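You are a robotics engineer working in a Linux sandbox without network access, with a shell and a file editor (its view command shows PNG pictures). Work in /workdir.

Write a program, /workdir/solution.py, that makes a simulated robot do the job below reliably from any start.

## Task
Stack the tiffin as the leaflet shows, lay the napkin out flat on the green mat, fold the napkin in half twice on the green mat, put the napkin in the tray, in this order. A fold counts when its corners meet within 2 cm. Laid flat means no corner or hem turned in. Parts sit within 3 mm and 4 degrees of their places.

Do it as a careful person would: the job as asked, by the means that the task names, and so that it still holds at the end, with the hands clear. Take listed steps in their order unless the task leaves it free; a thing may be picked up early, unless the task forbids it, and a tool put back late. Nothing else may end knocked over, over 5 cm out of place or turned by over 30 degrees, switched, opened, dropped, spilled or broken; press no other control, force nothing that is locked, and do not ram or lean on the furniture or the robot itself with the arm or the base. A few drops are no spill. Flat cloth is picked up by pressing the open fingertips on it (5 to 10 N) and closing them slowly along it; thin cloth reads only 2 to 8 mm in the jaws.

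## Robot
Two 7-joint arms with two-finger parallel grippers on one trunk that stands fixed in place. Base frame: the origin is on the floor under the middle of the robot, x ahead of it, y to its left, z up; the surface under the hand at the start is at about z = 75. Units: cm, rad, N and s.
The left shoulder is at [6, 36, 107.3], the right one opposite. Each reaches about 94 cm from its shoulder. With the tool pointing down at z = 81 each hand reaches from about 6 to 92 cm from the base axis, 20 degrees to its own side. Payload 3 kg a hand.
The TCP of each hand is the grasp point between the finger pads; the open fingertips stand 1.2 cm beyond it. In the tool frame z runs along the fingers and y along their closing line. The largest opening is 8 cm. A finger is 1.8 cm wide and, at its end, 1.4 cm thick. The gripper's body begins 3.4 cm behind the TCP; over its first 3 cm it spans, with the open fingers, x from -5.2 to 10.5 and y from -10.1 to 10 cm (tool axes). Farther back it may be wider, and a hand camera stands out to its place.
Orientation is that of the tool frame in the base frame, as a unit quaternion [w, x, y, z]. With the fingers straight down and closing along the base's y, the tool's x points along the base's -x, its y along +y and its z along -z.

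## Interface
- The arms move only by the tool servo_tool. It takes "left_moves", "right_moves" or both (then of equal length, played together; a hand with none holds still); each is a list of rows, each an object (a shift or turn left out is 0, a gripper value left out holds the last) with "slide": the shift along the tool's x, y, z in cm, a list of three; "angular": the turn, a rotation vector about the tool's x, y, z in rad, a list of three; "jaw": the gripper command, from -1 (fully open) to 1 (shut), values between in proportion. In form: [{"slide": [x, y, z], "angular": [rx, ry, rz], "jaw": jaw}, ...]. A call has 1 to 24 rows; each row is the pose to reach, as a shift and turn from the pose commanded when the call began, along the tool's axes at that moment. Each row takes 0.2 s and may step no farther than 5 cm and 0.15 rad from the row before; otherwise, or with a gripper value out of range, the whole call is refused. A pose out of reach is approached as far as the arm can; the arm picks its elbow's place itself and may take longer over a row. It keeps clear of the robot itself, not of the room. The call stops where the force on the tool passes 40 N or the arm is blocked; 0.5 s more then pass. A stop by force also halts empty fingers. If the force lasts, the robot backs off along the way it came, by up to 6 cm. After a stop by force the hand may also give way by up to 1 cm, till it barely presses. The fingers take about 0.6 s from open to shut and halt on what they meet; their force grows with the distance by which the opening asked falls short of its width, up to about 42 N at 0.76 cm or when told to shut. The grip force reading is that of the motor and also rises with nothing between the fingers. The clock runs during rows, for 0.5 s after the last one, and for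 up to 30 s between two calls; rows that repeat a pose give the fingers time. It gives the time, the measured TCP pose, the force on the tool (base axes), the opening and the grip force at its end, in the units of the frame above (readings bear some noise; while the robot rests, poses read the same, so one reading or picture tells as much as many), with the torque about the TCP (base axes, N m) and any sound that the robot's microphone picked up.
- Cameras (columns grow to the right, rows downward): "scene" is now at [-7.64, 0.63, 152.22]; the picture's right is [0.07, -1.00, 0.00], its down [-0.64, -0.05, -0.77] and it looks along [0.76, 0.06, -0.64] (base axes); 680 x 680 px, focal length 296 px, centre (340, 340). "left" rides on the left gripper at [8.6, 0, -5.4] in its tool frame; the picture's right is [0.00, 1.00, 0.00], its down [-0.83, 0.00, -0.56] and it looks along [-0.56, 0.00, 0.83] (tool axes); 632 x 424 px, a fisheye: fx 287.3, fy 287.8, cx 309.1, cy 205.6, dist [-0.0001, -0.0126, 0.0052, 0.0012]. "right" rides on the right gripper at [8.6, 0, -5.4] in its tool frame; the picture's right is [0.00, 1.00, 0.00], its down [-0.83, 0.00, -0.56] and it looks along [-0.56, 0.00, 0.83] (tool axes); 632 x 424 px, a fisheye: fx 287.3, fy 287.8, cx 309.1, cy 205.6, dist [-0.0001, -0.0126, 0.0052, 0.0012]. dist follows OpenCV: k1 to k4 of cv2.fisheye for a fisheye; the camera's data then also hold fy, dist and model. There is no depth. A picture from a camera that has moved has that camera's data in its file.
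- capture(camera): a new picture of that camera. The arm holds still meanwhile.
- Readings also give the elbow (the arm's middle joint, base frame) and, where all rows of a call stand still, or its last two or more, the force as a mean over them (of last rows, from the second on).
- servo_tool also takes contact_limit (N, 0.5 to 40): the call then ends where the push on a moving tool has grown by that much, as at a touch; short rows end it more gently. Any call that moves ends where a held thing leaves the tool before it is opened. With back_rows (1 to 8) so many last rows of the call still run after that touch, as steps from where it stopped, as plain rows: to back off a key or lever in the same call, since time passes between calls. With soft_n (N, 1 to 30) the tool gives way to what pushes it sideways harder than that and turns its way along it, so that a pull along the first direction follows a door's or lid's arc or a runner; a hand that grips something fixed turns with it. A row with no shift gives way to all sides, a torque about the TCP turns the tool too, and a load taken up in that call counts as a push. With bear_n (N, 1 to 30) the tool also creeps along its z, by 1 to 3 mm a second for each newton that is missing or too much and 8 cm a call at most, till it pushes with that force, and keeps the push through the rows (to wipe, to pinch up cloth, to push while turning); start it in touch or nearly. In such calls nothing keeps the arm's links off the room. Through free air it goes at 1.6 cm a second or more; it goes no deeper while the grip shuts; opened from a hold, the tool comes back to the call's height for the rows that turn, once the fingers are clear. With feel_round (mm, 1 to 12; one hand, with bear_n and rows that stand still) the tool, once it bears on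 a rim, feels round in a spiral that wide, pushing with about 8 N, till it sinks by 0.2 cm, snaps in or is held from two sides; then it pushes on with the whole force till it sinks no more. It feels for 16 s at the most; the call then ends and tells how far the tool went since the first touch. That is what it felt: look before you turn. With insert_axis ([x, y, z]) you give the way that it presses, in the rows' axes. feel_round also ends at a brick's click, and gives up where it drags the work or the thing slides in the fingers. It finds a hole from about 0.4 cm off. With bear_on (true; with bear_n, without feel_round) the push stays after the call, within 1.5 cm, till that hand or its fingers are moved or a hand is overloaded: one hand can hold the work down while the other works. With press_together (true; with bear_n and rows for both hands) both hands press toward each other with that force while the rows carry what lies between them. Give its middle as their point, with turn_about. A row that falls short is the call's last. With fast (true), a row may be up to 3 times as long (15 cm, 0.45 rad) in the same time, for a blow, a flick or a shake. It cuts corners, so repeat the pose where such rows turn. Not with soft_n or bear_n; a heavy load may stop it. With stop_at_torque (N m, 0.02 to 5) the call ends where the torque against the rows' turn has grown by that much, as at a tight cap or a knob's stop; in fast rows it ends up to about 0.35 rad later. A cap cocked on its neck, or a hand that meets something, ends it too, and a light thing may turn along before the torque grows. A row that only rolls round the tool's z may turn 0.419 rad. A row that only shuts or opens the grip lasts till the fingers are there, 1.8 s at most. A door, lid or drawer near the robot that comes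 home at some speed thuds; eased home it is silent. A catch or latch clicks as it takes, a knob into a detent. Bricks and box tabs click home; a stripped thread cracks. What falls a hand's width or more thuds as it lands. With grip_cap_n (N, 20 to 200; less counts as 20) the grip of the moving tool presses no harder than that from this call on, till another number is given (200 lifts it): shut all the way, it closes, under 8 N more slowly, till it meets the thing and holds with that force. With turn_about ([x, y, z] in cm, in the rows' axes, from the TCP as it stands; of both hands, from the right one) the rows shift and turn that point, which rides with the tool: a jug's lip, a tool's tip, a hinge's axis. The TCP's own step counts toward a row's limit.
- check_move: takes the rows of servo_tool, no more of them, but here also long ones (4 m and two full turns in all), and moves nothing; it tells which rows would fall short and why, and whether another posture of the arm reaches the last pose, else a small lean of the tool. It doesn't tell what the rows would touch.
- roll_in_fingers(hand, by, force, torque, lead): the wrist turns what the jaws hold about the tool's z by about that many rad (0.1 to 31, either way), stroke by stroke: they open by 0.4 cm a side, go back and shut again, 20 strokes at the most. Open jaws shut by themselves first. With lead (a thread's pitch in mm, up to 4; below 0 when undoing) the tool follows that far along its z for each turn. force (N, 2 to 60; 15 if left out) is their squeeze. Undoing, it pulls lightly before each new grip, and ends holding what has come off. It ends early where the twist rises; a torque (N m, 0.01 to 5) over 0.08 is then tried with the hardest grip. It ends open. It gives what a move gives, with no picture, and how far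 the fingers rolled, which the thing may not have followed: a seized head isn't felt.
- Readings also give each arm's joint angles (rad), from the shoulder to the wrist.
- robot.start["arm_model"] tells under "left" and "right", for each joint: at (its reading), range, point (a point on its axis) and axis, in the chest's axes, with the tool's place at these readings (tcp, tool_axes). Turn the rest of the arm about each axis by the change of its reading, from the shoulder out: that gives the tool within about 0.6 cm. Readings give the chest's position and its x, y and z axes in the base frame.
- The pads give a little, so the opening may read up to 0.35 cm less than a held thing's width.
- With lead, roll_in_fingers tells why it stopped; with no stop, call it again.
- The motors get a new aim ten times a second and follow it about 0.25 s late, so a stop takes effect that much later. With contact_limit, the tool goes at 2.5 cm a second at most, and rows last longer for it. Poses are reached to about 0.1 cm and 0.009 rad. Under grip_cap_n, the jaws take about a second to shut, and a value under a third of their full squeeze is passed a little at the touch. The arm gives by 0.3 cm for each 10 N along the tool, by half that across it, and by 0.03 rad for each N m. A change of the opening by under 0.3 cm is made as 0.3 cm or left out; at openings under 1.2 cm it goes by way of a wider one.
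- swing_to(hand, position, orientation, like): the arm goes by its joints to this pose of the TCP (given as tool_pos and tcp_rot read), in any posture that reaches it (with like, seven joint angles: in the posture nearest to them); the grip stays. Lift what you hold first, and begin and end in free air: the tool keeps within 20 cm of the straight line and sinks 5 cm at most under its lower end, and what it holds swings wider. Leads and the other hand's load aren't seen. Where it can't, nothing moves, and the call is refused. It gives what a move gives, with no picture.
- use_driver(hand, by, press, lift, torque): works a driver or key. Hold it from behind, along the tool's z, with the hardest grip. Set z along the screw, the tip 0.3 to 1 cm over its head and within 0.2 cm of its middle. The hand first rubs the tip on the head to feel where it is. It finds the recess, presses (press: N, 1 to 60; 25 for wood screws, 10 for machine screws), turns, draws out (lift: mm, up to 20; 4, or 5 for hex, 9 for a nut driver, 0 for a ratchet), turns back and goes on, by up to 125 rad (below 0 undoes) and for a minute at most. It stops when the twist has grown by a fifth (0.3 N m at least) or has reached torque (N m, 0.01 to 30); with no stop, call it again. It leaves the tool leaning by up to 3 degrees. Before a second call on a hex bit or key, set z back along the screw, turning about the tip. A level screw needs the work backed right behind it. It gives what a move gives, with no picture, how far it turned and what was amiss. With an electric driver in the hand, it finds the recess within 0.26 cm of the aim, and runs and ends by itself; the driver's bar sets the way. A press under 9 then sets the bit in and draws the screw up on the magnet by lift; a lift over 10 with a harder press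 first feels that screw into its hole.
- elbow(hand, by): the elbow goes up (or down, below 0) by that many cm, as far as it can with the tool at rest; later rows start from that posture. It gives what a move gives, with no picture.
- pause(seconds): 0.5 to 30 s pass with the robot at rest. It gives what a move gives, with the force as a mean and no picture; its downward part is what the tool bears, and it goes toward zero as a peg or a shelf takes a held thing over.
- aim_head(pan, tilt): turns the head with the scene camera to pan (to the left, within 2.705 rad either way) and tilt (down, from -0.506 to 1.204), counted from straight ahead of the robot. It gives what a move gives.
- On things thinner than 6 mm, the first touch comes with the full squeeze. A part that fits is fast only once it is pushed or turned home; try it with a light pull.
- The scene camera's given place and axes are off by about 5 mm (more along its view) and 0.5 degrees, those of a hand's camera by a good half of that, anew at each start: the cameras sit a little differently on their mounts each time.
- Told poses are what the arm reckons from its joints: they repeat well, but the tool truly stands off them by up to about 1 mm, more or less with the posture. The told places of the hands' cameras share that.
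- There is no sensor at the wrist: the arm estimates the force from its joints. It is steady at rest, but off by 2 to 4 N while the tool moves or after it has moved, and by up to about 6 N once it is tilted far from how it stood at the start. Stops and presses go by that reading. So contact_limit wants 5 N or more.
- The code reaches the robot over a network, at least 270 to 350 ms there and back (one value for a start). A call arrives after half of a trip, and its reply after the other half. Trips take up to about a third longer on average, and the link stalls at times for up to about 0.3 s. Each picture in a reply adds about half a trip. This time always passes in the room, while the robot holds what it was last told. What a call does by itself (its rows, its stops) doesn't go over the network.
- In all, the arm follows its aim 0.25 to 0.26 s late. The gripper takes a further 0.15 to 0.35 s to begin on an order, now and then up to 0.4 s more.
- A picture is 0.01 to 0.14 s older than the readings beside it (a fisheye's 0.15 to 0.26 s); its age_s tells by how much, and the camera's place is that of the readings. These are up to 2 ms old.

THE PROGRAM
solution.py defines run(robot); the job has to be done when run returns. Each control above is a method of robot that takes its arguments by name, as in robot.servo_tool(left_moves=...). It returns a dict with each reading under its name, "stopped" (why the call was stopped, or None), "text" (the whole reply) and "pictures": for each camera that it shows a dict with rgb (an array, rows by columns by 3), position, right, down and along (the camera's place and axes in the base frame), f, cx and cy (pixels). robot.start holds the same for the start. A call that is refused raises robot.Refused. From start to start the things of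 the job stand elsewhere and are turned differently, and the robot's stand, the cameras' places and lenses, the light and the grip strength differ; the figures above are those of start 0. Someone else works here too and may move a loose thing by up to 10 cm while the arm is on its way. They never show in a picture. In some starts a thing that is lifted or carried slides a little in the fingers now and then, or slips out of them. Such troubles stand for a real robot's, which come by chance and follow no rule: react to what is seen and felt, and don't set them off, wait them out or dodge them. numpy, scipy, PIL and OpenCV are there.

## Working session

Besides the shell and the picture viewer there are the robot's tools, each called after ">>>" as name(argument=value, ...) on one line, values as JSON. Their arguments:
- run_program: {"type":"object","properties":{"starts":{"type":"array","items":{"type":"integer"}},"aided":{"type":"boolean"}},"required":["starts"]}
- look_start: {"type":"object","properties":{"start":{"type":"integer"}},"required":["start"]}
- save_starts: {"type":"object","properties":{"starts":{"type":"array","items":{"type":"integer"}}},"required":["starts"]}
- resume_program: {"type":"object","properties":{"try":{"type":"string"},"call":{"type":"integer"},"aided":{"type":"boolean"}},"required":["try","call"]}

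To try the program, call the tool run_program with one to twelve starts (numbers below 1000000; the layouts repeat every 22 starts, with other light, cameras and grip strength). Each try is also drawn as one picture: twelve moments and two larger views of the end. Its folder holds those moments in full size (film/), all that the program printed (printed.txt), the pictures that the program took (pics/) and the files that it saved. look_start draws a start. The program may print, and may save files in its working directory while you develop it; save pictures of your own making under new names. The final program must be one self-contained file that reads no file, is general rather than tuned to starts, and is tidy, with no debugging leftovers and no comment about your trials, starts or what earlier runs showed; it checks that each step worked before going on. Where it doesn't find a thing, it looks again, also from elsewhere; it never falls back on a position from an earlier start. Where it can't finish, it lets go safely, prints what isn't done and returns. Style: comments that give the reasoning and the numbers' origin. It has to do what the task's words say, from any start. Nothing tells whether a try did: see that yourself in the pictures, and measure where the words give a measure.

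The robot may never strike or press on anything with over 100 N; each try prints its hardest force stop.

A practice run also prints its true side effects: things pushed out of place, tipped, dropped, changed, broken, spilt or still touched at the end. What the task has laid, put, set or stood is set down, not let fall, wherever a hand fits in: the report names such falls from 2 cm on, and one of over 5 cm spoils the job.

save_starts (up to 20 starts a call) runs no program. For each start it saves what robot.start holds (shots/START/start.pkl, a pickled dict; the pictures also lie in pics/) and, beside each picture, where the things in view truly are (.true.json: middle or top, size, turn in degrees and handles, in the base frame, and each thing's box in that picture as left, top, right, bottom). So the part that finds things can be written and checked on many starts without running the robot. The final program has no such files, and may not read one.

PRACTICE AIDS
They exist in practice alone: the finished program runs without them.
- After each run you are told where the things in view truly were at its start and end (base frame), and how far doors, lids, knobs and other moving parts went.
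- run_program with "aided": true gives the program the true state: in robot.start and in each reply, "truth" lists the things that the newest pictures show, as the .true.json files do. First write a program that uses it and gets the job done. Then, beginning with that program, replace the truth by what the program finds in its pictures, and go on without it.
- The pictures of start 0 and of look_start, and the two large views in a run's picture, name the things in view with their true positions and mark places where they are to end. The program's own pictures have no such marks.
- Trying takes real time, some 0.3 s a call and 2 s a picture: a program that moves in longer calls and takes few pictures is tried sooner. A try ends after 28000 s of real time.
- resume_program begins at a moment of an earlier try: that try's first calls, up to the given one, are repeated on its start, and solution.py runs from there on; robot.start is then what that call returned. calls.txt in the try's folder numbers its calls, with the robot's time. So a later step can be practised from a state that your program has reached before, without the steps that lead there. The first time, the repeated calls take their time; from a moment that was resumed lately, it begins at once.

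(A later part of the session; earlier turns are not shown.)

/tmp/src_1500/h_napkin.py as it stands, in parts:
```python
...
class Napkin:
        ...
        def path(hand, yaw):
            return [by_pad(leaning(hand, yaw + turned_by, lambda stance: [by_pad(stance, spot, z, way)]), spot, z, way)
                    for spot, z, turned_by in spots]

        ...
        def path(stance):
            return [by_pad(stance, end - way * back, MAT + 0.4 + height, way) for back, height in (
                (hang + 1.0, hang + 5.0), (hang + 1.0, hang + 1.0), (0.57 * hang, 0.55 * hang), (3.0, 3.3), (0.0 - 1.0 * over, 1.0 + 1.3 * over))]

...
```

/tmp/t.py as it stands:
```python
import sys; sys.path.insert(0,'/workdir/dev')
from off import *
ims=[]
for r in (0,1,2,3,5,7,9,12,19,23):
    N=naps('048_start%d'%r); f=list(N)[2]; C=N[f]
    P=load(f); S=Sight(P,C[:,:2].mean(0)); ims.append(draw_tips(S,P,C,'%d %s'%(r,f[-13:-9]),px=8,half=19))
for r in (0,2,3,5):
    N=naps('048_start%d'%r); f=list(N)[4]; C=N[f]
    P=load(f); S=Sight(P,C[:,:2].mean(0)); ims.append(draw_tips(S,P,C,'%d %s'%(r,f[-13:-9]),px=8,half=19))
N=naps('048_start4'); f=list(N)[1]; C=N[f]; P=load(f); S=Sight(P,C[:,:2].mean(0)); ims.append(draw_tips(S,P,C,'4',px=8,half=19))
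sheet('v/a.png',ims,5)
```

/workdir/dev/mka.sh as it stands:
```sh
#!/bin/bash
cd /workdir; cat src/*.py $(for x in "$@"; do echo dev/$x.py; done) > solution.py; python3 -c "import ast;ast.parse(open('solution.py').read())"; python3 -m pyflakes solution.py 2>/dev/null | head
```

```bash
cd /workdir; dev/mka.sh; cp solution.py /tmp/final_b.py; cd runs/080_start221; tail -32 calls.txt | cut -c1-220; echo; grep -n -i "stop" ../080_start185/calls.txt | cut -c1-260 | tail -12; cd /workdir; grep -n "def stack" -A40 src/e_tiffin.py | tail -45
```

```text
95 254.6 s servo_tool
96 256.1 s servo_tool
97 260.0 s servo_tool
98 261.9 s servo_tool
99 263.4 s servo_tool
100 267.7 s servo_tool
101 268.0 s capture
102 271.1 s servo_tool
103 273.3 s servo_tool
104 274.9 s servo_tool
105 276.7 s servo_tool
106 279.1 s servo_tool
107 284.0 s servo_tool
108 284.3 s capture
109 287.9 s servo_tool
110 288.2 s capture
111 291.7 s servo_tool
112 292.0 s capture
113 299.8 s servo_tool
114 300.2 s capture
115 303.2 s servo_tool
116 304.9 s servo_tool
117 308.5 s servo_tool
118 310.1 s servo_tool
119 311.1 s servo_tool
120 315.2 s servo_tool
121 315.6 s capture
122 319.2 s servo_tool
123 319.5 s capture
124 323.0 s servo_tool
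125 323.3 s capture
126 331.8 s servo_tool

70:    def stack(self):
71-        if not any(self.look_round(hand) for hand in HANDS):
72-            raise GiveUp('the carrier is not to be seen')
73-        failures = 0
74-        while self.count < len(PARTS):
75-            name = PARTS[self.count]
76-            if name in self.places and self.put_on(name):
77-                continue
78-            failures += 1
79-            if failures > 12 or not self.look_round(self.hand):
80-                raise GiveUp(f'the {name} could not be stacked')
81-            if name == 'lid' and name in self.places:
82-                self.draw_lid_nearer()
83-        if not (self.press_home() or self.press_home()):
84-            raise GiveUp('the lid does not go down')
85-
86-    def look_round(self, hand):
87-        """Finds the carrier and the loose parts anew, if need be from three more sides. True if the carrier is seen."""
88-        side, seen = SIDE[hand], False
89-        centre = self.cell.mat[:2] + (0, 32 * side)
90-        for turns in ((1.2, 0.0, -1.2), (-0.6, 1.6, 0.6)):
91-            pictures = [self.cell.look(hand, centre + shift, 32, side * turn)
92-                        for turn, shift in zip(turns, ((0, 4 * side), (-9, -2 * side), (6, -6 * side)))]
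93-            places = find_parts(pictures, centre, (32, 28))
94-            # A part that is nowhere on the table may have got into the carrier without being seen there.
95-            counts = [self.count] + [self.count + 1] * (self.hand is not None and PARTS[self.count] not in places)
96-            (fit, axis, bail), count = max(((find_stack(pictures, count, centre, (26, 22)), count) for count in counts),
97-                                           key=lambda found: found[0][0])
98-            if fit > 0.27:      # the carrier fits by 0.35 and more, other things by 0.22 at most
99-                self.hand, self.axis, self.bail, self.count, seen = hand, axis, bail, count, True
100-                self.places = {name: xy for name, xy in places.items() if name in PARTS[count:] and dist(xy, axis) > 5}
101-                self.note_obstacles()
102-                if len(self.places) == len(PARTS) - count:
103-                    break
104-        return seen
105-
106-    def note_obstacles(self):
107-        posts = box_points((-0.8, 0.8), (-5.6, 5.6), (1, 14), (2, 2, 10))
108-        bail = box_points((1, 6.4), (-5.6, 5.6), (7, 11.5), (4, 7, 2))
109-        tins = [circle(4.8, FLOOR + NEST * k + 0.7)[0] for k in range(self.count + 1)]
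110-        obstacles = self.cell.obstacles
```

View /workdir/runs/080_start221/film.png

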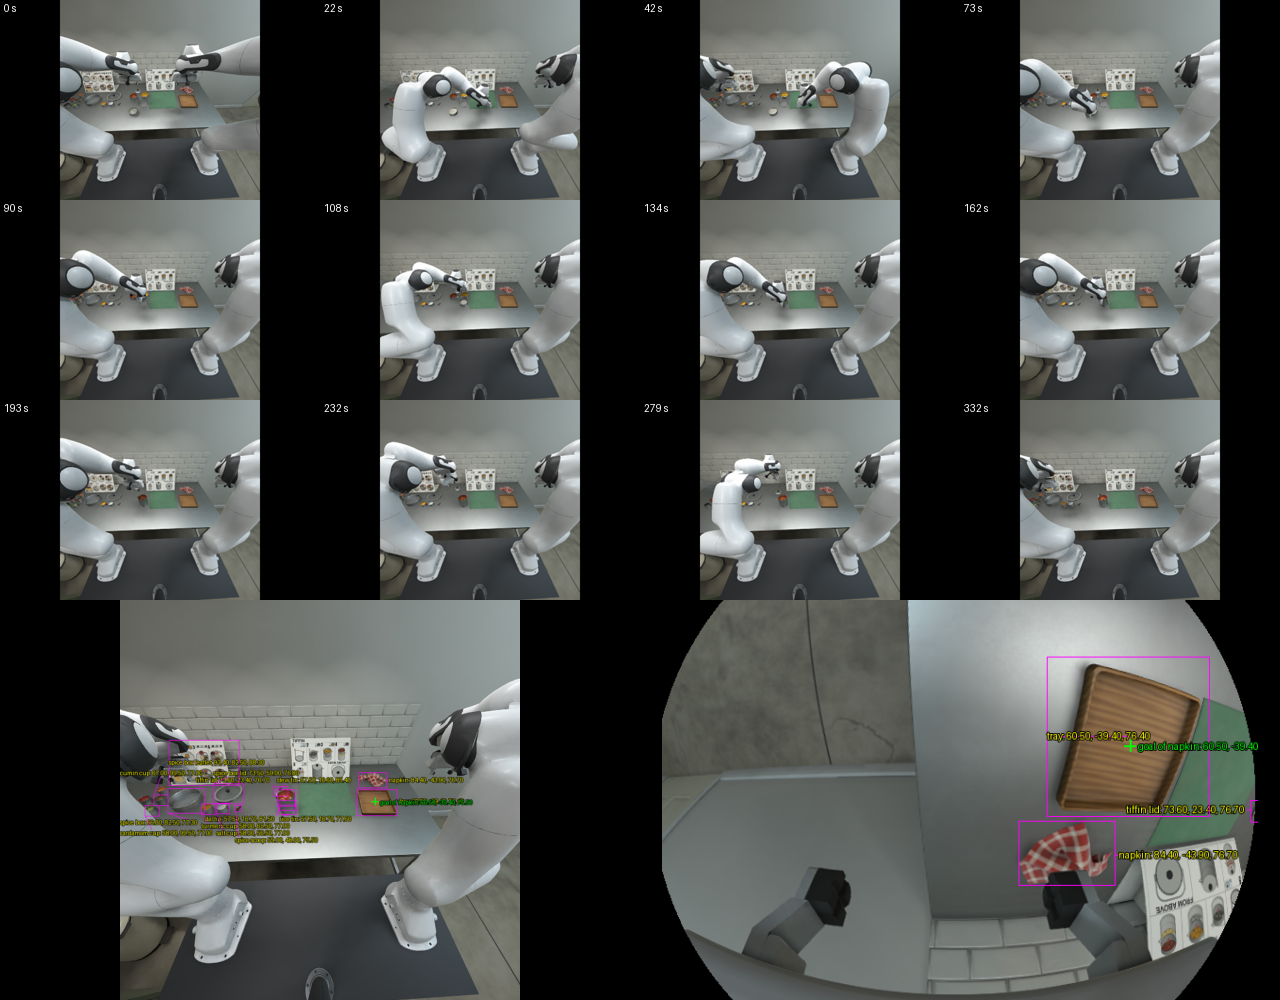

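```bash
cd /workdir/runs/080_start221; ls pics | grep png | tail -42 | tr '\n' ' '; python3 - <<'E'
from PIL import Image, ImageDraw
import glob, os
fs=[f for f in sorted(glob.glob('pics/*.png')) if 100<=int(os.path.basename(f)[:3])<=121]
fs=fs[:12]
W=Image.new('RGB',(632*3,424*((len(fs)+2)//3)))
for i,f in enumerate(fs):
    im=Image.open(f).convert('RGB').resize((632,424)); ImageDraw.Draw(im).text((5,5),f,fill='yellow'); W.paste(im,(632*(i%3),424*(i//3)))
W.save('/tmp/v221.png'); print(len(fs))
E
cat printed.txt | tail -5; ls; cd /workdir; sed -n 112,137p src/e_tiffin.py; grep -n "def travel" -A32 src/d_cell.py
```

```text
000_left.png 000_right.png 000_scene.png 004_left.png 006_left.png 009_left.png 011_left.png 014_left.png 018_right.png 021_right.png 023_right.png 026_right.png 030_left.png 033_left.png 035_left.png 038_left.png 043_left.png 054_left.png 057_left.png 062_left.png 070_left.png 072_left.png 077_left.png 085_left.png 096_left.png 099_left.png 101_left.png 112_left.png 115_left.png 117_left.png 119_left.png 130_left.png 138_left.png 140_left.png 142_left.png 145_left.png 152_left.png 155_left.png 157_left.png 5
draw [81.42 27.33] [81.42 27.33 78.   -0.99  0.   -0.  ]
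put_on lid [81.42 27.33] False t 311.1
draw [73.62 23.43] [73.62 23.43 78.   -2.81 -0.   -0.  ]
Giving up: dev time.
Not done, or not within measure: stacking the tiffin; laying the napkin flat; the first fold; the second fold; laying the folded napkin in the tray.
calls.txt
film
film.png
pics
printed.txt
solution.py
        for name in PARTS:
            obstacles.pop(name, None)
        for name, xy in self.places.items():
            obstacles[name] = np.r_[circle(4.8, kind_of(name).height)[0], [[0, 0, 3.5]]] + lifted(xy, TABLE)

    def plan(self, name):
        """The hand's pose for taking the part and its yaw for setting it in, or None.

        A tin goes in held on the side away from the bail, where the gripper's body passes between the posts.
        The lid can lie so far off that the fingers have to lean.
        """
        kind, hand, xy = kind_of(name), self.hand, self.places[name]
        easy = azimuth(hand, self.axis) - 0.7 * SIDE[hand]      # the middle of the wrist's range
        leans = (0.0,) if kind is TIN else (0.0, 0.2, 0.4, 0.6, -0.2, -0.4, -0.6)
        best, best_merit = None, -math.inf
        for yaw, side, lean in itertools.product(np.arange(-4.5, 4.5, 0.13), (1, -1), leans):
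            take = pose(xy + across(heading(yaw)) * side * kind.radius, TABLE + kind.grip, yaw, heading(yaw) * lean)
            yaw_in = nearest_turn(self.bail + side * PI / 2, easy) if kind is TIN else nearest_turn(self.bail, yaw, PI)
            if not reaches(hand, take) or not reaches(hand, pose(self.axis, TABLE + 8, yaw_in)):
                continue
            gap = self.cell.clearance(take, kind.opening, ignore=(name,))
            merit = min(gap, 3.0) - 3 * abs(lean) - 0.2 * abs(yaw - yaw_in) - 0.2 * abs(yaw - easy)
            if gap > 0.4 and merit > best_merit:
                best, best_merit = (take, yaw_in), merit
        return best

89:    def travel(self, hand, goal, **options):
90-        """Takes one hand to the goal. The other gets out of the way first, unless it holds something."""
91-        if self.twisted(hand) and not self.arms.holds(hand):
92-            self.park(hand)
93-        if not self.arms.holds(OTHER[hand]):
94-            self.park(OTHER[hand])
95-        return self.fly({hand: goal}, **options)
96-
97-    def look(self, hand, target, height=30.0, turn=0.0, back=9.0):
98-        self.travel(hand, view_pose(hand, np.asarray(target, float), height, turn, back), opening=8)
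99-        return self.picture(hand)
100-
101-    def survey(self):
102-        """Finds the mat and, by its edges seen from several sides, how the hands' cameras are mounted."""
103-        for hand, y in (('left', 8), ('right', -25), ('left', 40), ('right', 0)):
104-            mat = rough_mat(self.look(hand, (64, y), 38, back=14))
105-            if mat is None:
106-                continue
107-            views = {hand: self.mat_views(hand, mat) for hand in (hand, OTHER[hand])}
108-            self.mat, self.mounts, quality = calibrate(views, mat)
109-            if quality > 0.7:
110-                break
111-        else:
112-            raise GiveUp('the green mat is not to be seen')
113-        # The leaflet stands right behind the mat, is up to 4 cm wider on a side and leans back 0.6 cm a cm.
114-        leaflet = box_points((0, 0), (-23, 23), (0, 27), count=(1, 24, 14))
115-        leaflet[:, 0] = self.mat[3] / 2 + 0.4 + 0.6 * leaflet[:, 2]
116-        self.obstacles['leaflet'] = turned(leaflet, self.mat[2]) + lifted(self.mat[:2], TABLE)
117-
118-    def mat_views(self, hand, mat):
119-        """Two views from above and two from close by: only near and far together tell a shift from a turn."""
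120-        pictures = [self.look(hand, mat[:2], turn=turn) for turn in (-SIDE[hand], SIDE[hand])]
121-        near_edge = mat[:2] - heading(mat[2]) * (mat[3] / 2 - 1)
```

View /tmp/v221.png

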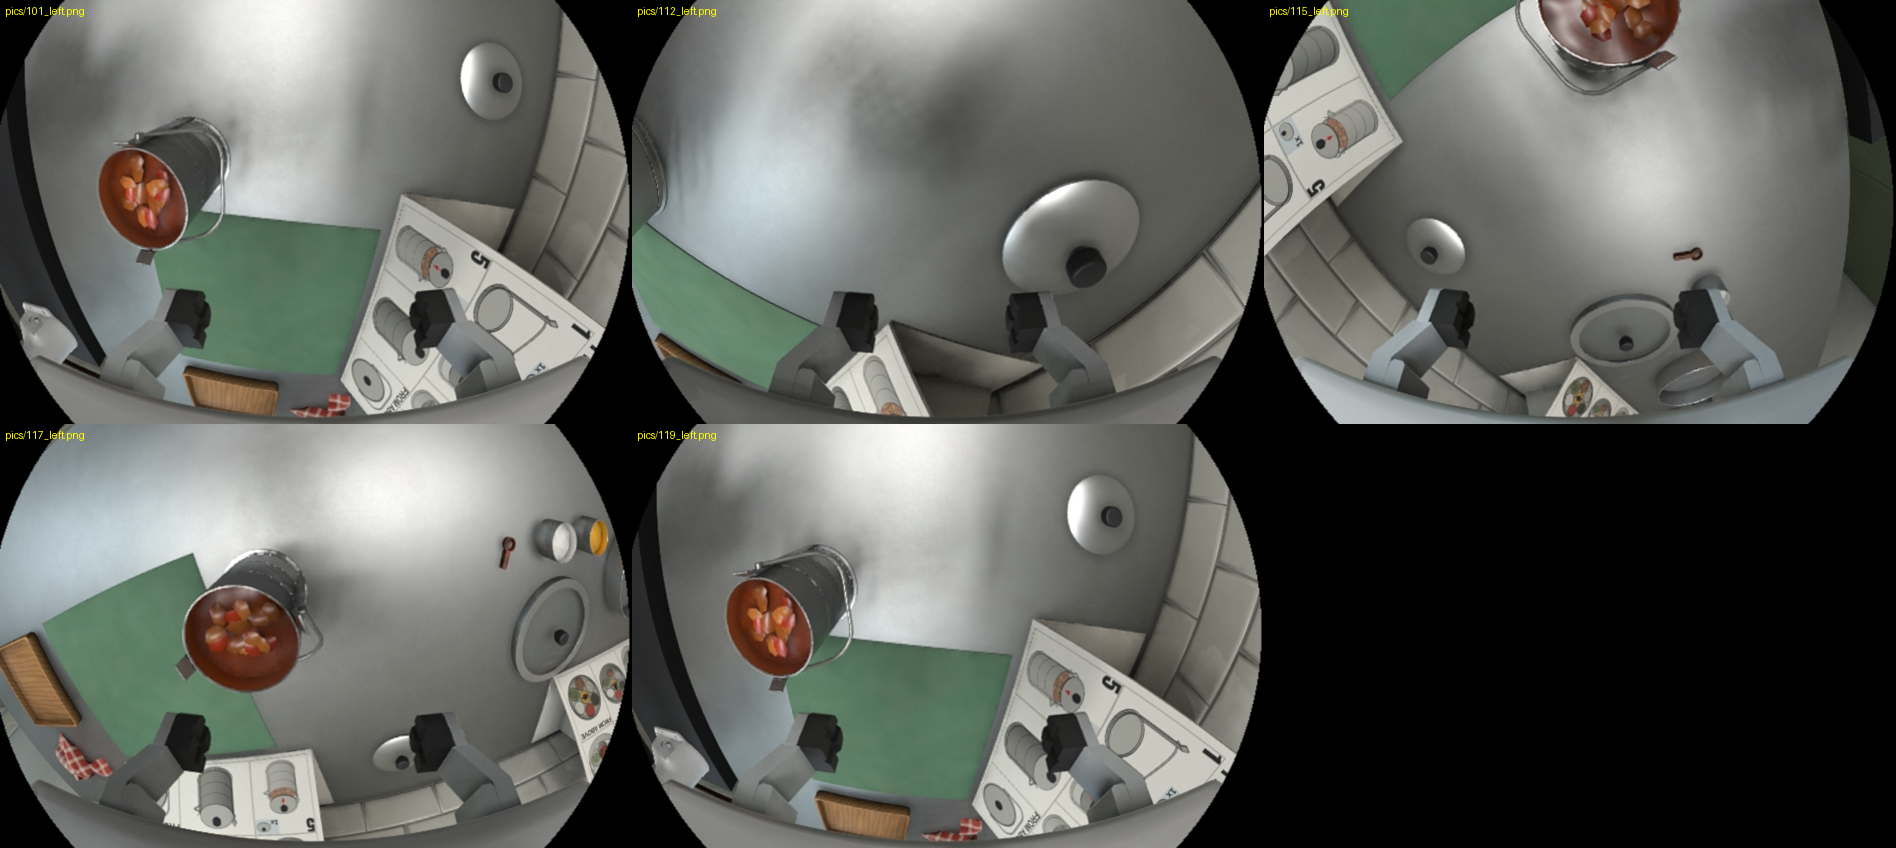

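```bash
cd /workdir/runs/080_start221; python3 - <<'E'
from PIL import Image, ImageDraw
fs=['pics/%d_left.png'%n for n in (130,140,145,152,155,157)]
W=Image.new('RGB',(632*3,424*2))
for i,f in enumerate(fs):
    im=Image.open(f).convert('RGB'); ImageDraw.Draw(im).text((5,5),f,fill='yellow'); W.paste(im,(632*(i%3),424*(i//3)))
W.save('/tmp/v221.png')
E
cd /workdir; grep -n "def holds" -A8 src/a_core.py; grep -n "def let_go" -A14 src/e_tiffin.py;  grep -n "def fly" -A32 src/d_cell.py
```

```text
108:    def holds(self, hand):
109-        """Shut on nothing the jaws read 0; cloth or a tin's wall keeps them 1.5 mm or more apart."""
110-        return self.shut[hand] and self.width(hand) > 0.05
111-
112-    def play(self, rows, **options):
113-        """Plays {hand: [(pose, opening or None), ...]}. False if a call was stopped."""
114-        lead_in = self.between([self.at[hand] for hand in rows], [path[0][0] for path in rows.values()], 4.6)[:-1]
115-        rows = {hand: [(poses[i], None) for poses in lead_in] + list(rows[hand]) for i, hand in enumerate(rows)}
116-        base = {hand: self.at[hand] for hand in rows}
221:    def let_go(self, kind):
222-        self.arms.jaws([self.hand], kind.opening - 0.5, None)
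223-        self.arms.rise([self.hand], OVER, step=2.5)
224-
225-    def set_in(self, put, kind, rim):
226-        """Lowers the held part to its seat, unless it has swung in the fingers or the carrier has gone."""
227-        arms, hand = self.arms, self.hand
228-        picture = self.cell.picture(hand)
229-        fit, slide, swing = fit_in_hand(picture, kind.rim + rim)
230-        if not arms.holds(hand) or fit > 0.2 and abs(swing) > kind.swing:
231-            return False
232-        if fit > 0.2 and np.linalg.norm(slide) > 0.35:      # less than that is within the fit's own error
233-            put = shifted(put, -slide[:2], put[2] - slide[2])
234-        picture.hide(arms.at[hand][:3] + rim + np.r_[circle(4.8, 0.0)[0], circle(4.8, -kind.height)[0]])
235-        if best_places([picture], top_ring(self.count), self.axis, 0.3)[0][0] < 0.15:
81:    def fly(self, goals, **options):
82-        """Takes the hands up, across and down to {hand: pose}."""
83-        arms = self.arms
84-        if 'opening' in options and min(arms.at[hand][2] for hand in goals) < TABLE + 8:
85-            arms.rise(goals, TABLE + 9)     # the fingers move only clear of things
86-        return arms.move({hand: [shifted(p, z=max(p[2], OVER)) for p in (arms.at[hand], goal)] + [goal]
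87-                          for hand, goal in goals.items()}, **options)
88-
89-    def travel(self, hand, goal, **options):
90-        """Takes one hand to the goal. The other gets out of the way first, unless it holds something."""
91-        if self.twisted(hand) and not self.arms.holds(hand):
92-            self.park(hand)
93-        if not self.arms.holds(OTHER[hand]):
94-            self.park(OTHER[hand])
95-        return self.fly({hand: goal}, **options)
96-
97-    def look(self, hand, target, height=30.0, turn=0.0, back=9.0):
98-        self.travel(hand, view_pose(hand, np.asarray(target, float), height, turn, back), opening=8)
99-        return self.picture(hand)
100-
101-    def survey(self):
102-        """Finds the mat and, by its edges seen from several sides, how the hands' cameras are mounted."""
103-        for hand, y in (('left', 8), ('right', -25), ('left', 40), ('right', 0)):
104-            mat = rough_mat(self.look(hand, (64, y), 38, back=14))
105-            if mat is None:
106-                continue
107-            views = {hand: self.mat_views(hand, mat) for hand in (hand, OTHER[hand])}
108-            self.mat, self.mounts, quality = calibrate(views, mat)
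109-            if quality > 0.7:
110-                break
111-        else:
112-            raise GiveUp('the green mat is not to be seen')
113-        # The leaflet stands right behind the mat, is up to 4 cm wider on a side and leans back 0.6 cm a cm.
```

View /tmp/v221.png

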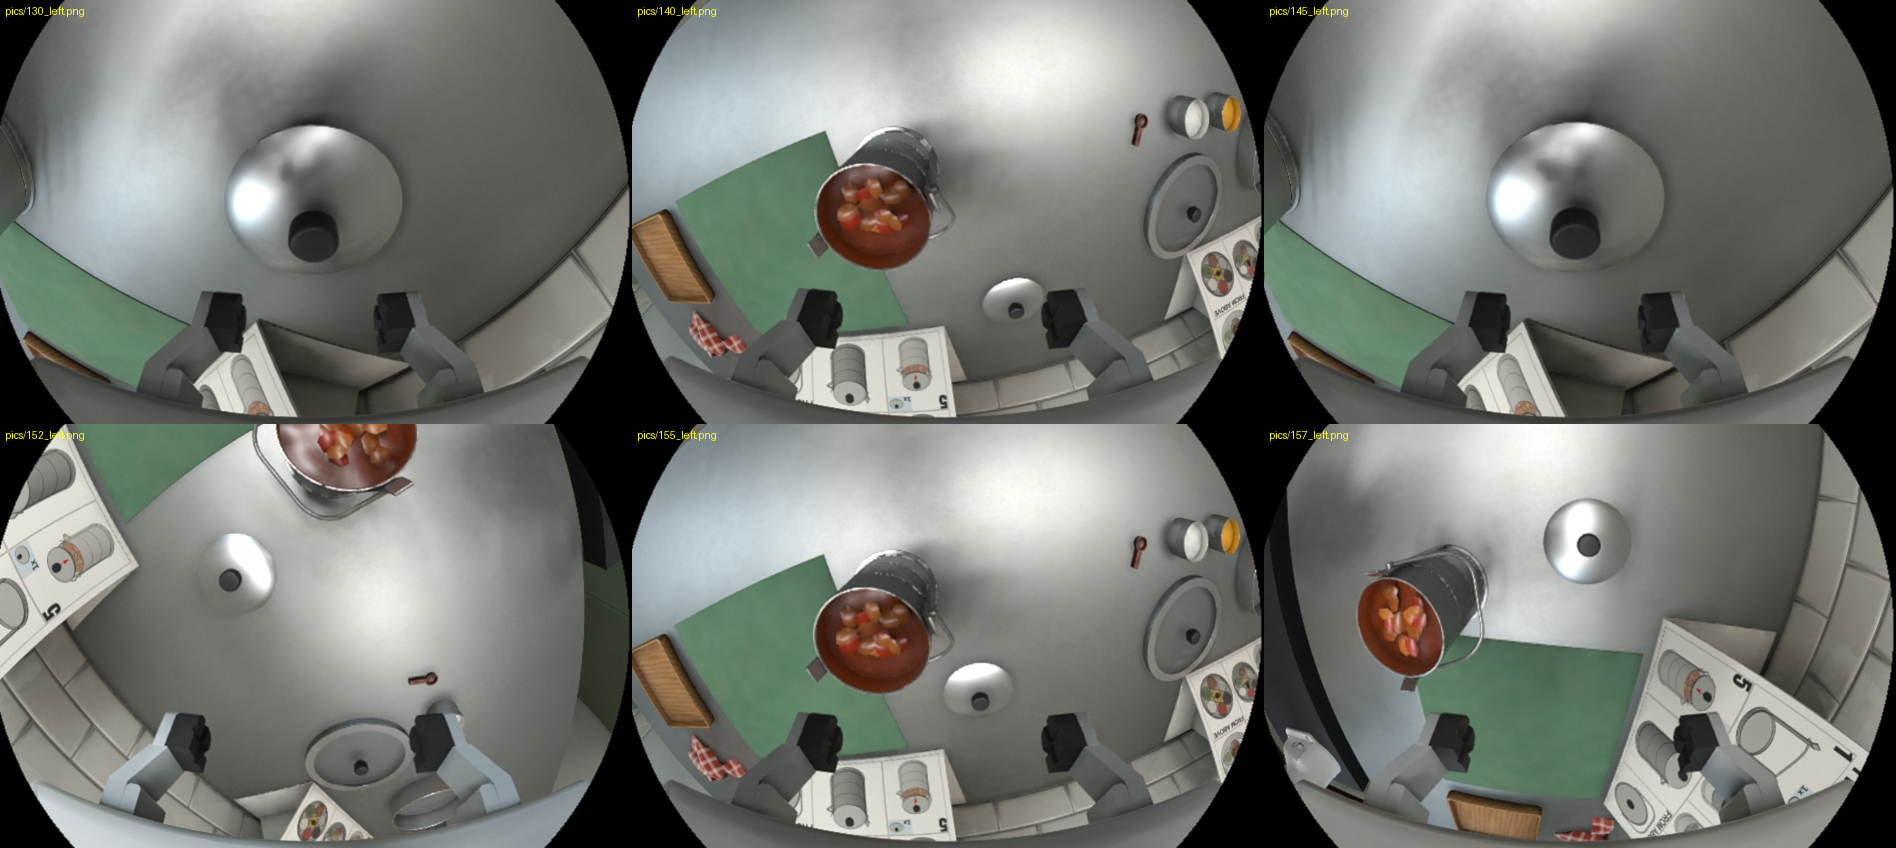

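```bash
cd /workdir; dev/mka.sh; diff /tmp/sol_078.py solution.py; echo ---; grep -n -i -E "truth|dev |_run\b|open\(|pickle|imwrite|\.save\(|start [0-9]|practice|trial" solution.py; echo ---; awk 'length>132' solution.py | wc -l; tail -18 solution.py; cd /tmp/mk; timeout 200 python3 t.py | tail -15
```

```text
732a733
>         They bear with 10 N, as the force reading of a leaning hand may be 6 N off.
737,738c738,739
<         out, wanted = azimuth(hand, xy), self.cell.mat[:2] + (11.0, 35.0 * SIDE[hand]) - xy
<         for length, lean, aside in itertools.product((14.0, 8.0), np.arange(0.0, 0.75, 0.1), (0.0, 0.4, -0.4)):
---
>         out, wanted = azimuth(hand, xy), self.cell.mat[:2] + (15.0, 35.0 * SIDE[hand]) - xy
>         for room, length, lean, aside in itertools.product((2.0, 0.7), (14.0, 8.0), np.arange(0.0, 0.75, 0.1), (0.0, 0.4, -0.4)):
743c744
<                 if all(reaches(hand, q) and stretch(hand, q) < 70.0 and self.cell.clearance(q, 0.0, ignore=('lid',)) > 0.7
---
>                 if all(reaches(hand, q) and stretch(hand, q) < 70.0 and self.cell.clearance(q, 0.0, ignore=('lid',)) > room
745c746
<                     if Fingers(self.cell).slide(hand, p, shift):
---
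>                     if Fingers(self.cell).slide(hand, p, shift, force=10):
1341c1342
<     def slide(self, hand, p, shift):
---
>     def slide(self, hand, p, shift, force=5):
1343c1344
<         if not self.press({hand: p}, 0.0, 5):
---
>         if not self.press({hand: p}, 0.0, force):
1345c1346
<         self.arms.go(hand, shifted(self.arms.at[hand], shift), step=0.6, bear_n=5)
---
>         self.arms.go(hand, shifted(self.arms.at[hand], shift), step=0.6, bear_n=force)
1365c1366
< PATIENCE = 1200.0   # seconds after which no new go at spreading the napkin is begun
---
> PATIENCE = 6000.0   # seconds after which no new go at spreading the napkin is begun
1406,1407c1407,1410
<         left = max(PATIENCE - self.arms.reply['time_s'], 0.0)
<         return max(faults) < 1.0 + 1.5 * math.exp(-left / (500.0 if step else 120.0))
---
>         return max(faults) < 1.0 + 1.5 * math.exp(-self.time_left() / (500.0 if step else 120.0))
> 
>     def time_left(self):
>         return max(PATIENCE - self.arms.reply['time_s'], 0.0)
1456c1459,1462
<                 if self.depth_on_mat(square.corners) > -0.5 and self.passes(0, square.roughness):
---
>                 # Sheared to the right, it has to be folded from the left and towed in an arc, which tends to part
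>                 # its layers; so while there is time it is rather turned over once more.
>                 straight = square.shear > -0.7 or self.time_left() < 600
>                 if straight and self.depth_on_mat(square.corners) > -0.5 and self.passes(0, square.roughness):
1458c1464
<             if self.arms.reply['time_s'] > PATIENCE:
---
>             if not self.time_left():
1772,1774c1778,1781
<         # The corners' places are known to about 0.2, and an even quarter measures 13 each way.
<         return quarter if self.passes(2, spread / 1.8, np.abs(quarter.lengths - 13.05).max() / 1.3, quarter.gaps.max() / 1.2,
<                                       quarter.excess / 1.0, (1 - quarter.fit) / 0.15) else None
---
>         # The corners' places are known to about 0.2. An even quarter measures 13 each way, but a pale stripe
>         # along a fold is missing from its outline.
>         return quarter if self.passes(2, spread / 1.8, np.abs(quarter.lengths - 13.05).max() / 1.55, quarter.gaps.max() / 1.2,
>                                       quarter.excess / 1.25, (1 - quarter.fit) / 0.15) else None
1867c1874
<                            (13.0 - laid.lengths.min()) / 2.8, laid.gaps.max() / 1.6, (1 - laid.fit) / 0.35)
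---
>                            (13.0 - laid.lengths.min()) / 2.8, laid.gaps.max() / 1.6, (1 - laid.fit) / 0.42)
---
---
2
                           (13.0 - laid.lengths.min()) / 2.8, laid.gaps.max() / 1.6, (1 - laid.fit) / 0.42)


# ---------------------------------------------------------------- the job

def run(robot):
    cell, napkin = Cell(robot), None
    try:
        cell.survey()
        Tiffin(cell).stack()
        napkin = Napkin(cell)
        napkin.finish()
    except GiveUp as reason:
        print(f'Giving up: {reason}.')
    finally:
        Fingers(cell).put_down()
    left = [step for step in Napkin.STEPS if step not in napkin.done] if napkin else ['stacking the tiffin', *Napkin.STEPS]
    print('Not done, or not within measure: ' + '; '.join(left) + '.' if left else 'All done.')
False
right
right
giveup the napkin does not come to lie flat
False
    ('start', 'left', 'clear') (np.float64(-0.23), array([75.55, 12.  , 78.2 ,  1.1 , -0.05, -0.11]))
False
right
right
giveup the napkin does not come to lie flat
False
    ('start', 'left', 'clear') (np.float64(-0.23), array([75.55, 12.  , 78.2 ,  1.1 , -0.05, -0.11]))
```

```bash
cd /workdir; cat /tmp/mk/t.py | head -60; sed -n 1360,1500p solution.py; grep -n "shear" solution.py; awk 'length>132{print FILENAME": "FNR": "length}' solution.py
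```

```text
exec(open('/workdir/dev/mockbase.py').read())
Mock.Refused = KeyError
exec(open("/workdir/dev/xa.py").read().replace("NOW[0] > t:", "False:"))
for sh in (-1.7, 0.7):
    m, cell, n = setup(2.5); CLOTH_ON[0] = True
    _fa, _fl, _tow = Napkin.fold_across, Napkin.fold_along, Napkin.tow
    m.poly, m.square = sq(51.2, n.lane - 13.7, 0, 27.2)
    n.find_tray(); Q = n.spread(); Q.shear = sh
    m.poly = rect(63.2, 76.5, n.lane - 13.6, n.lane + 13.6); m.square = (np.array([49.4, n.lane - 13.7]), 0); st = n.fold_across(Q)
    m.poly = rect(63.2, 76.5, n.lane - 13.6, n.lane - 0.5) if sh < 0 else rect(63.2, 76.5, n.lane + 0.5, n.lane + 13.6); q = n.fold_along(st)
    q = q or Quarter(n.look(), n.stripes, n.side)
    _ft = n.find_tray; k = [0]
    def ft():
        k[0] += 1
        if k[0] == 2: m.poly = turned(lifted(rect(-6.5, 6.5, -6.5, 6.5), 0), -0.1)[:, :2] + n.tray[0]
        _ft()
    n.find_tray = ft
    _print(n.put_in_tray(q)); n.fingers.put_down()
    s = n.look(); _print(n.take_corner(s, True)); n.fingers.put_down()
    s = n.look(); s.tips = lambda: []; _print(n.take_corner(s, True)); n.fingers.put_down()
    PATIENCE = m.t + 300
    m.poly = rect(63.2, 76.5, n.lane - 13.6, n.lane + 13.6)
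    try: n.spread()
    except GiveUp as e: _print('giveup', e)
    PATIENCE = 1400
    t = Tiffin(cell); t.hand = 'left'; t.axis = cell.mat[:2] + (-8.5, 24.5); _print(t.press_home())
    for k, v in m.worst.items(): _print('   ', k, v)
                self.let_go(hand)
            self.cell.park(hand)


# ---------------------------------------------------------------- the napkin

PATIENCE = 6000.0   # seconds after which no new go at spreading the napkin is begun


class Napkin:
    """Lays the napkin flat, folds it twice and puts it in the tray. What goes wrong is begun anew."""

    STEPS = ('laying the napkin flat', 'the first fold', 'the second fold', 'laying the folded napkin in the tray')

    def __init__(self, cell):
        self.cell, self.arms, self.fingers = cell, cell.arms, Fingers(cell)
        self.mat = cell.mat[:2]
        self.near_edge = self.mat[0] - cell.mat[3] / 2
        # The napkin's line on the mat, which leaves the hands room beside the tiffin.
        self.lane = self.mat[1] - 1.4
        self.place = None
        self.tray = None
        self.stripes = None             # where the stripes run, counted from the napkin's middle
        self.shift = 0.0                # how far to the left the first fold lays the upper half on the lower
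        self.side = 1.0                 # the half that the second fold turns over: 1 is the left, -1 the right
        self.open_corner = self.mat     # where the napkin's corners were last meant to meet
        self.done = set()               # the steps of this round that have been seen to be within measure

    def finish(self):
        self.find_tray()
        while True:
            self.done.clear()
            strip = self.fold_across(self.spread())
            quarter = strip and self.fold_along(strip)
            if quarter and self.put_in_tray(quarter):
                return
            print(f'Beginning anew, as {self.STEPS[1 + bool(strip) + bool(quarter)]} has gone wrong.')
            self.fingers.put_down()

    def passes(self, step, *faults):
        """Whether to go on after this step; each fault is a measure as a share of what is allowed.

        The less time is left to begin anew, the rougher a result it goes on with; but that doesn't count as done.
        Another go at laying it flat takes about 120 s, one after a fold 500 and more.
        """
        if max(faults) < 1.0:
            self.done.add(self.STEPS[step])
        return max(faults) < 1.0 + 1.5 * math.exp(-self.time_left() / (500.0 if step else 120.0))

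    def time_left(self):
        return max(PATIENCE - self.arms.reply['time_s'], 0.0)

    # ------------------------------------------------------------ looking

    def nearer(self, xy):
        return 'left' if xy[1] > 5 else 'right'

    def find_tray(self, hands=HANDS):
        places = ([self.tray[0]] if self.tray else []) + [self.mat + (-9, y) for y in (-33, -45, -22, 33)]
        for place in places:
            hand = self.nearer(place) if len(hands) > 1 else hands[0]
            self.tray = find_tray(self.cell.look(hand, place, 32, back=6), place)
            if self.tray is not None:
                rim = box_points((-10.2, 10.2), (-10.2, 10.2), (TRAY_RIM, TRAY_RIM), (15, 15, 1))
                rim = rim[np.abs(rim[:, :2]).max(1) > 10]
                self.cell.obstacles['tray'] = turned(rim, self.tray[1]) + lifted(self.tray[0], 0.0)
                return
        raise GiveUp('the tray is not to be seen')

    def look(self, z=CLOTH):
        """A sight of the whole napkin: where it was last, else anywhere on the table."""
        places = [self.place] * (self.place is not None) \
            + [self.mat + shift for shift in ((14, -34), (0, 0), (-22, 0), (-12, -36), (10, 34), (-22, 30))]
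        for place in places:
            hand = self.nearer(place)
            for turn in (0.0, 0.7, -0.7):
                sight = Sight(self.cell.look(hand, place, 32, turn - 0.7 * azimuth(hand, place), 7), place, z)
                if not sight.found:
                    break
                if sight.whole and dist(sight.centre, place) < 9:
                    self.place = sight.centre
                    return sight
                place = sight.centre
        raise GiveUp('the napkin is not to be seen')

    # ------------------------------------------------------------ laying it flat

    def spread(self):
        """Works on the napkin till it lies flat on the mat, and gives its square."""
        turns, laid_again = 0, False
        while True:
            sight = self.look()
            size = bounding_box(sight.border)[2]
            folded = sight.area > 0.8 * size.prod() and size.min() < 17.0
            wide = sight.area > 0.52 * NAPKIN ** 2 and not folded
            if wide:
                square = Square(sight)
                if turns and square.fit > 0.75 and square.gaps.max() < 7.0 and self.depth_on_mat(square.corners) > -1.5:
                    sight, square = self.smooth(sight, square)
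                # Sheared to the right, it has to be folded from the left and towed in an arc, which tends to part
                # its layers; so while there is time it is rather turned over once more.
                straight = square.shear > -0.7 or self.time_left() < 600
                if straight and self.depth_on_mat(square.corners) > -0.5 and self.passes(0, square.roughness):
                    return square
            if not self.time_left():
                raise GiveUp('the napkin does not come to lie flat')
            # A fold that five turns don't undo is caught in the grip each time.
            if wide and turns < 5 and self.turn_over(sight):
                turns, laid_again = turns + 1, False
            else:
                turns, laid_again = 0, (wide or folded) and not laid_again and self.lay_again(sight)
                if not laid_again:
                    self.open_up(sight, folded)
            self.fingers.put_down()

    def depth_on_mat(self, points):
        offsets = turned(lifted(np.atleast_2d(points) - self.mat, 0.0), -self.cell.mat[2])[:, :2]
        return (self.cell.mat[3:] / 2 - np.abs(offsets)).min()

    def pin_inside(self, edge, out):
        """Where the inner pad goes for taking this edge: 4.5 inside it, unless the pads would then straddle the mat's edge.

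        There the outer one would pass over the cloth, so the pinch moves on till it has 4 cm of the mat.
        """
        pins = [edge - out * span for span in (4.5, 5.5, 6.5, 3.5, 7.5, 8.5)]
        return next((pin for pin in pins if self.depth_on_mat(edge) > -0.4 or not -1.4 < self.depth_on_mat(pin) < 3.9), pins[0])

    def take_corner(self, sight, folded):
        """Takes the best corner in reach: by its looks, by how far it sticks out and how near it is. Gives the hand, or None.

        Of a folded napkin it pinches only the top layer, by its open corner.
        """
        def order(tip):
            if folded:
                return dist(tip.place, self.open_corner)
            if sight.area > 0.3 * NAPKIN ** 2:      # half open, it is mostly a triangle, whose square corner is double
                return -dist(tip.place, sight.centre)
            return 0.02 * tip.place[0] - tip.likeness - 0.04 * dist(tip.place, sight.centre)

        grips = [(tip.place - tip.out * 8.5, CLOTH + 0.4, tip.out, 0.0) if folded else
                 (self.pin_inside(tip.place, tip.out), CLOTH, tip.out, -1.0) for tip in sorted(sight.tips(), key=order)]
1017:        self.shear = (0.5 * np.array([-1, -1, 1, 1]) @ self.corners) @ unit(np.array([1, -1, -1, 1]) @ self.corners)
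1461:                straight = square.shear > -0.7 or self.time_left() < 600
1596:        The way slants a little to the left: a shear to that side suits the second fold that leaves the napkin
1725:        # Hanging, the cloth keeps part of its shear. These weights fit measured folds within 0.5.
1726:        self.shift = 0.5 * flat.shear + 0.7 * strip.overhang
solution.py: 982: 142
solution.py: 1753: 139
```

```bash
cd /workdir; sed -n '980,984p;1751,1755p' solution.py; sed -n 1,25p solution.py; python3 -m pyflakes solution.py; python3 -c "import solution; print(solution.run, solution.PATIENCE)"; rm -rf __pycache__; cmp solution.py /tmp/final_b.py && echo clean
```

```text
            miss = np.angle(beat * np.exp(-1j * terms @ model))
            weights = np.abs(beat) * np.exp(-(miss / 0.7) ** 2) * (radius < reach)
            model += np.linalg.solve(terms.T * weights @ terms + stiffness + 1e-9 * np.eye(6), terms.T @ (weights * miss) - stiffness @ model)
        return model, miss


        def poses(stance):
            return [by_pad(stance, source, CLOTH, -way, span + 0.9, -0.035), by_pad(stance, target + way * run, MAT + 1.8, way, 4.5, 0.35)]

        for inset in (5.8, 5.0, 4.2):       # the hand may need more room beside the tiffin or the tray
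"""Stack the tiffin, lay the napkin flat on the mat, fold it twice and put it in the tray.

Units are cm, rad and N, in the base frame. A hand's pose is [x, y, z, yaw, tx, ty]: the TCP, the turn
about the vertical (0: closing along y, camera towards the robot) and the lean of the fingers towards
(tx, ty). Yaw is not wrapped, so that a turn always goes the way that the wrist can follow.
"""
import collections
import itertools
import math

import cv2
import numpy as np
from scipy import interpolate, ndimage, optimize, spatial
from scipy.spatial.transform import Rotation

PI = math.pi
HANDS = ('left', 'right')
OTHER = {'left': 'right', 'right': 'left'}
SIDE = {'left': 1.0, 'right': -1.0}
SHOULDER = {'left': np.array([6.0, 36.0, 107.3]), 'right': np.array([6.0, -36.0, 107.3])}
TABLE = 75.0    # given with the task
MAT = 75.2      # the mat is 2 mm thick
TIP = 1.35      # the TCP stands this high over a surface when the fingertips touch it


<function run at 0x7fa9e7bd2160> 6000.0
clean
python3.13: No module named pyflakes
```

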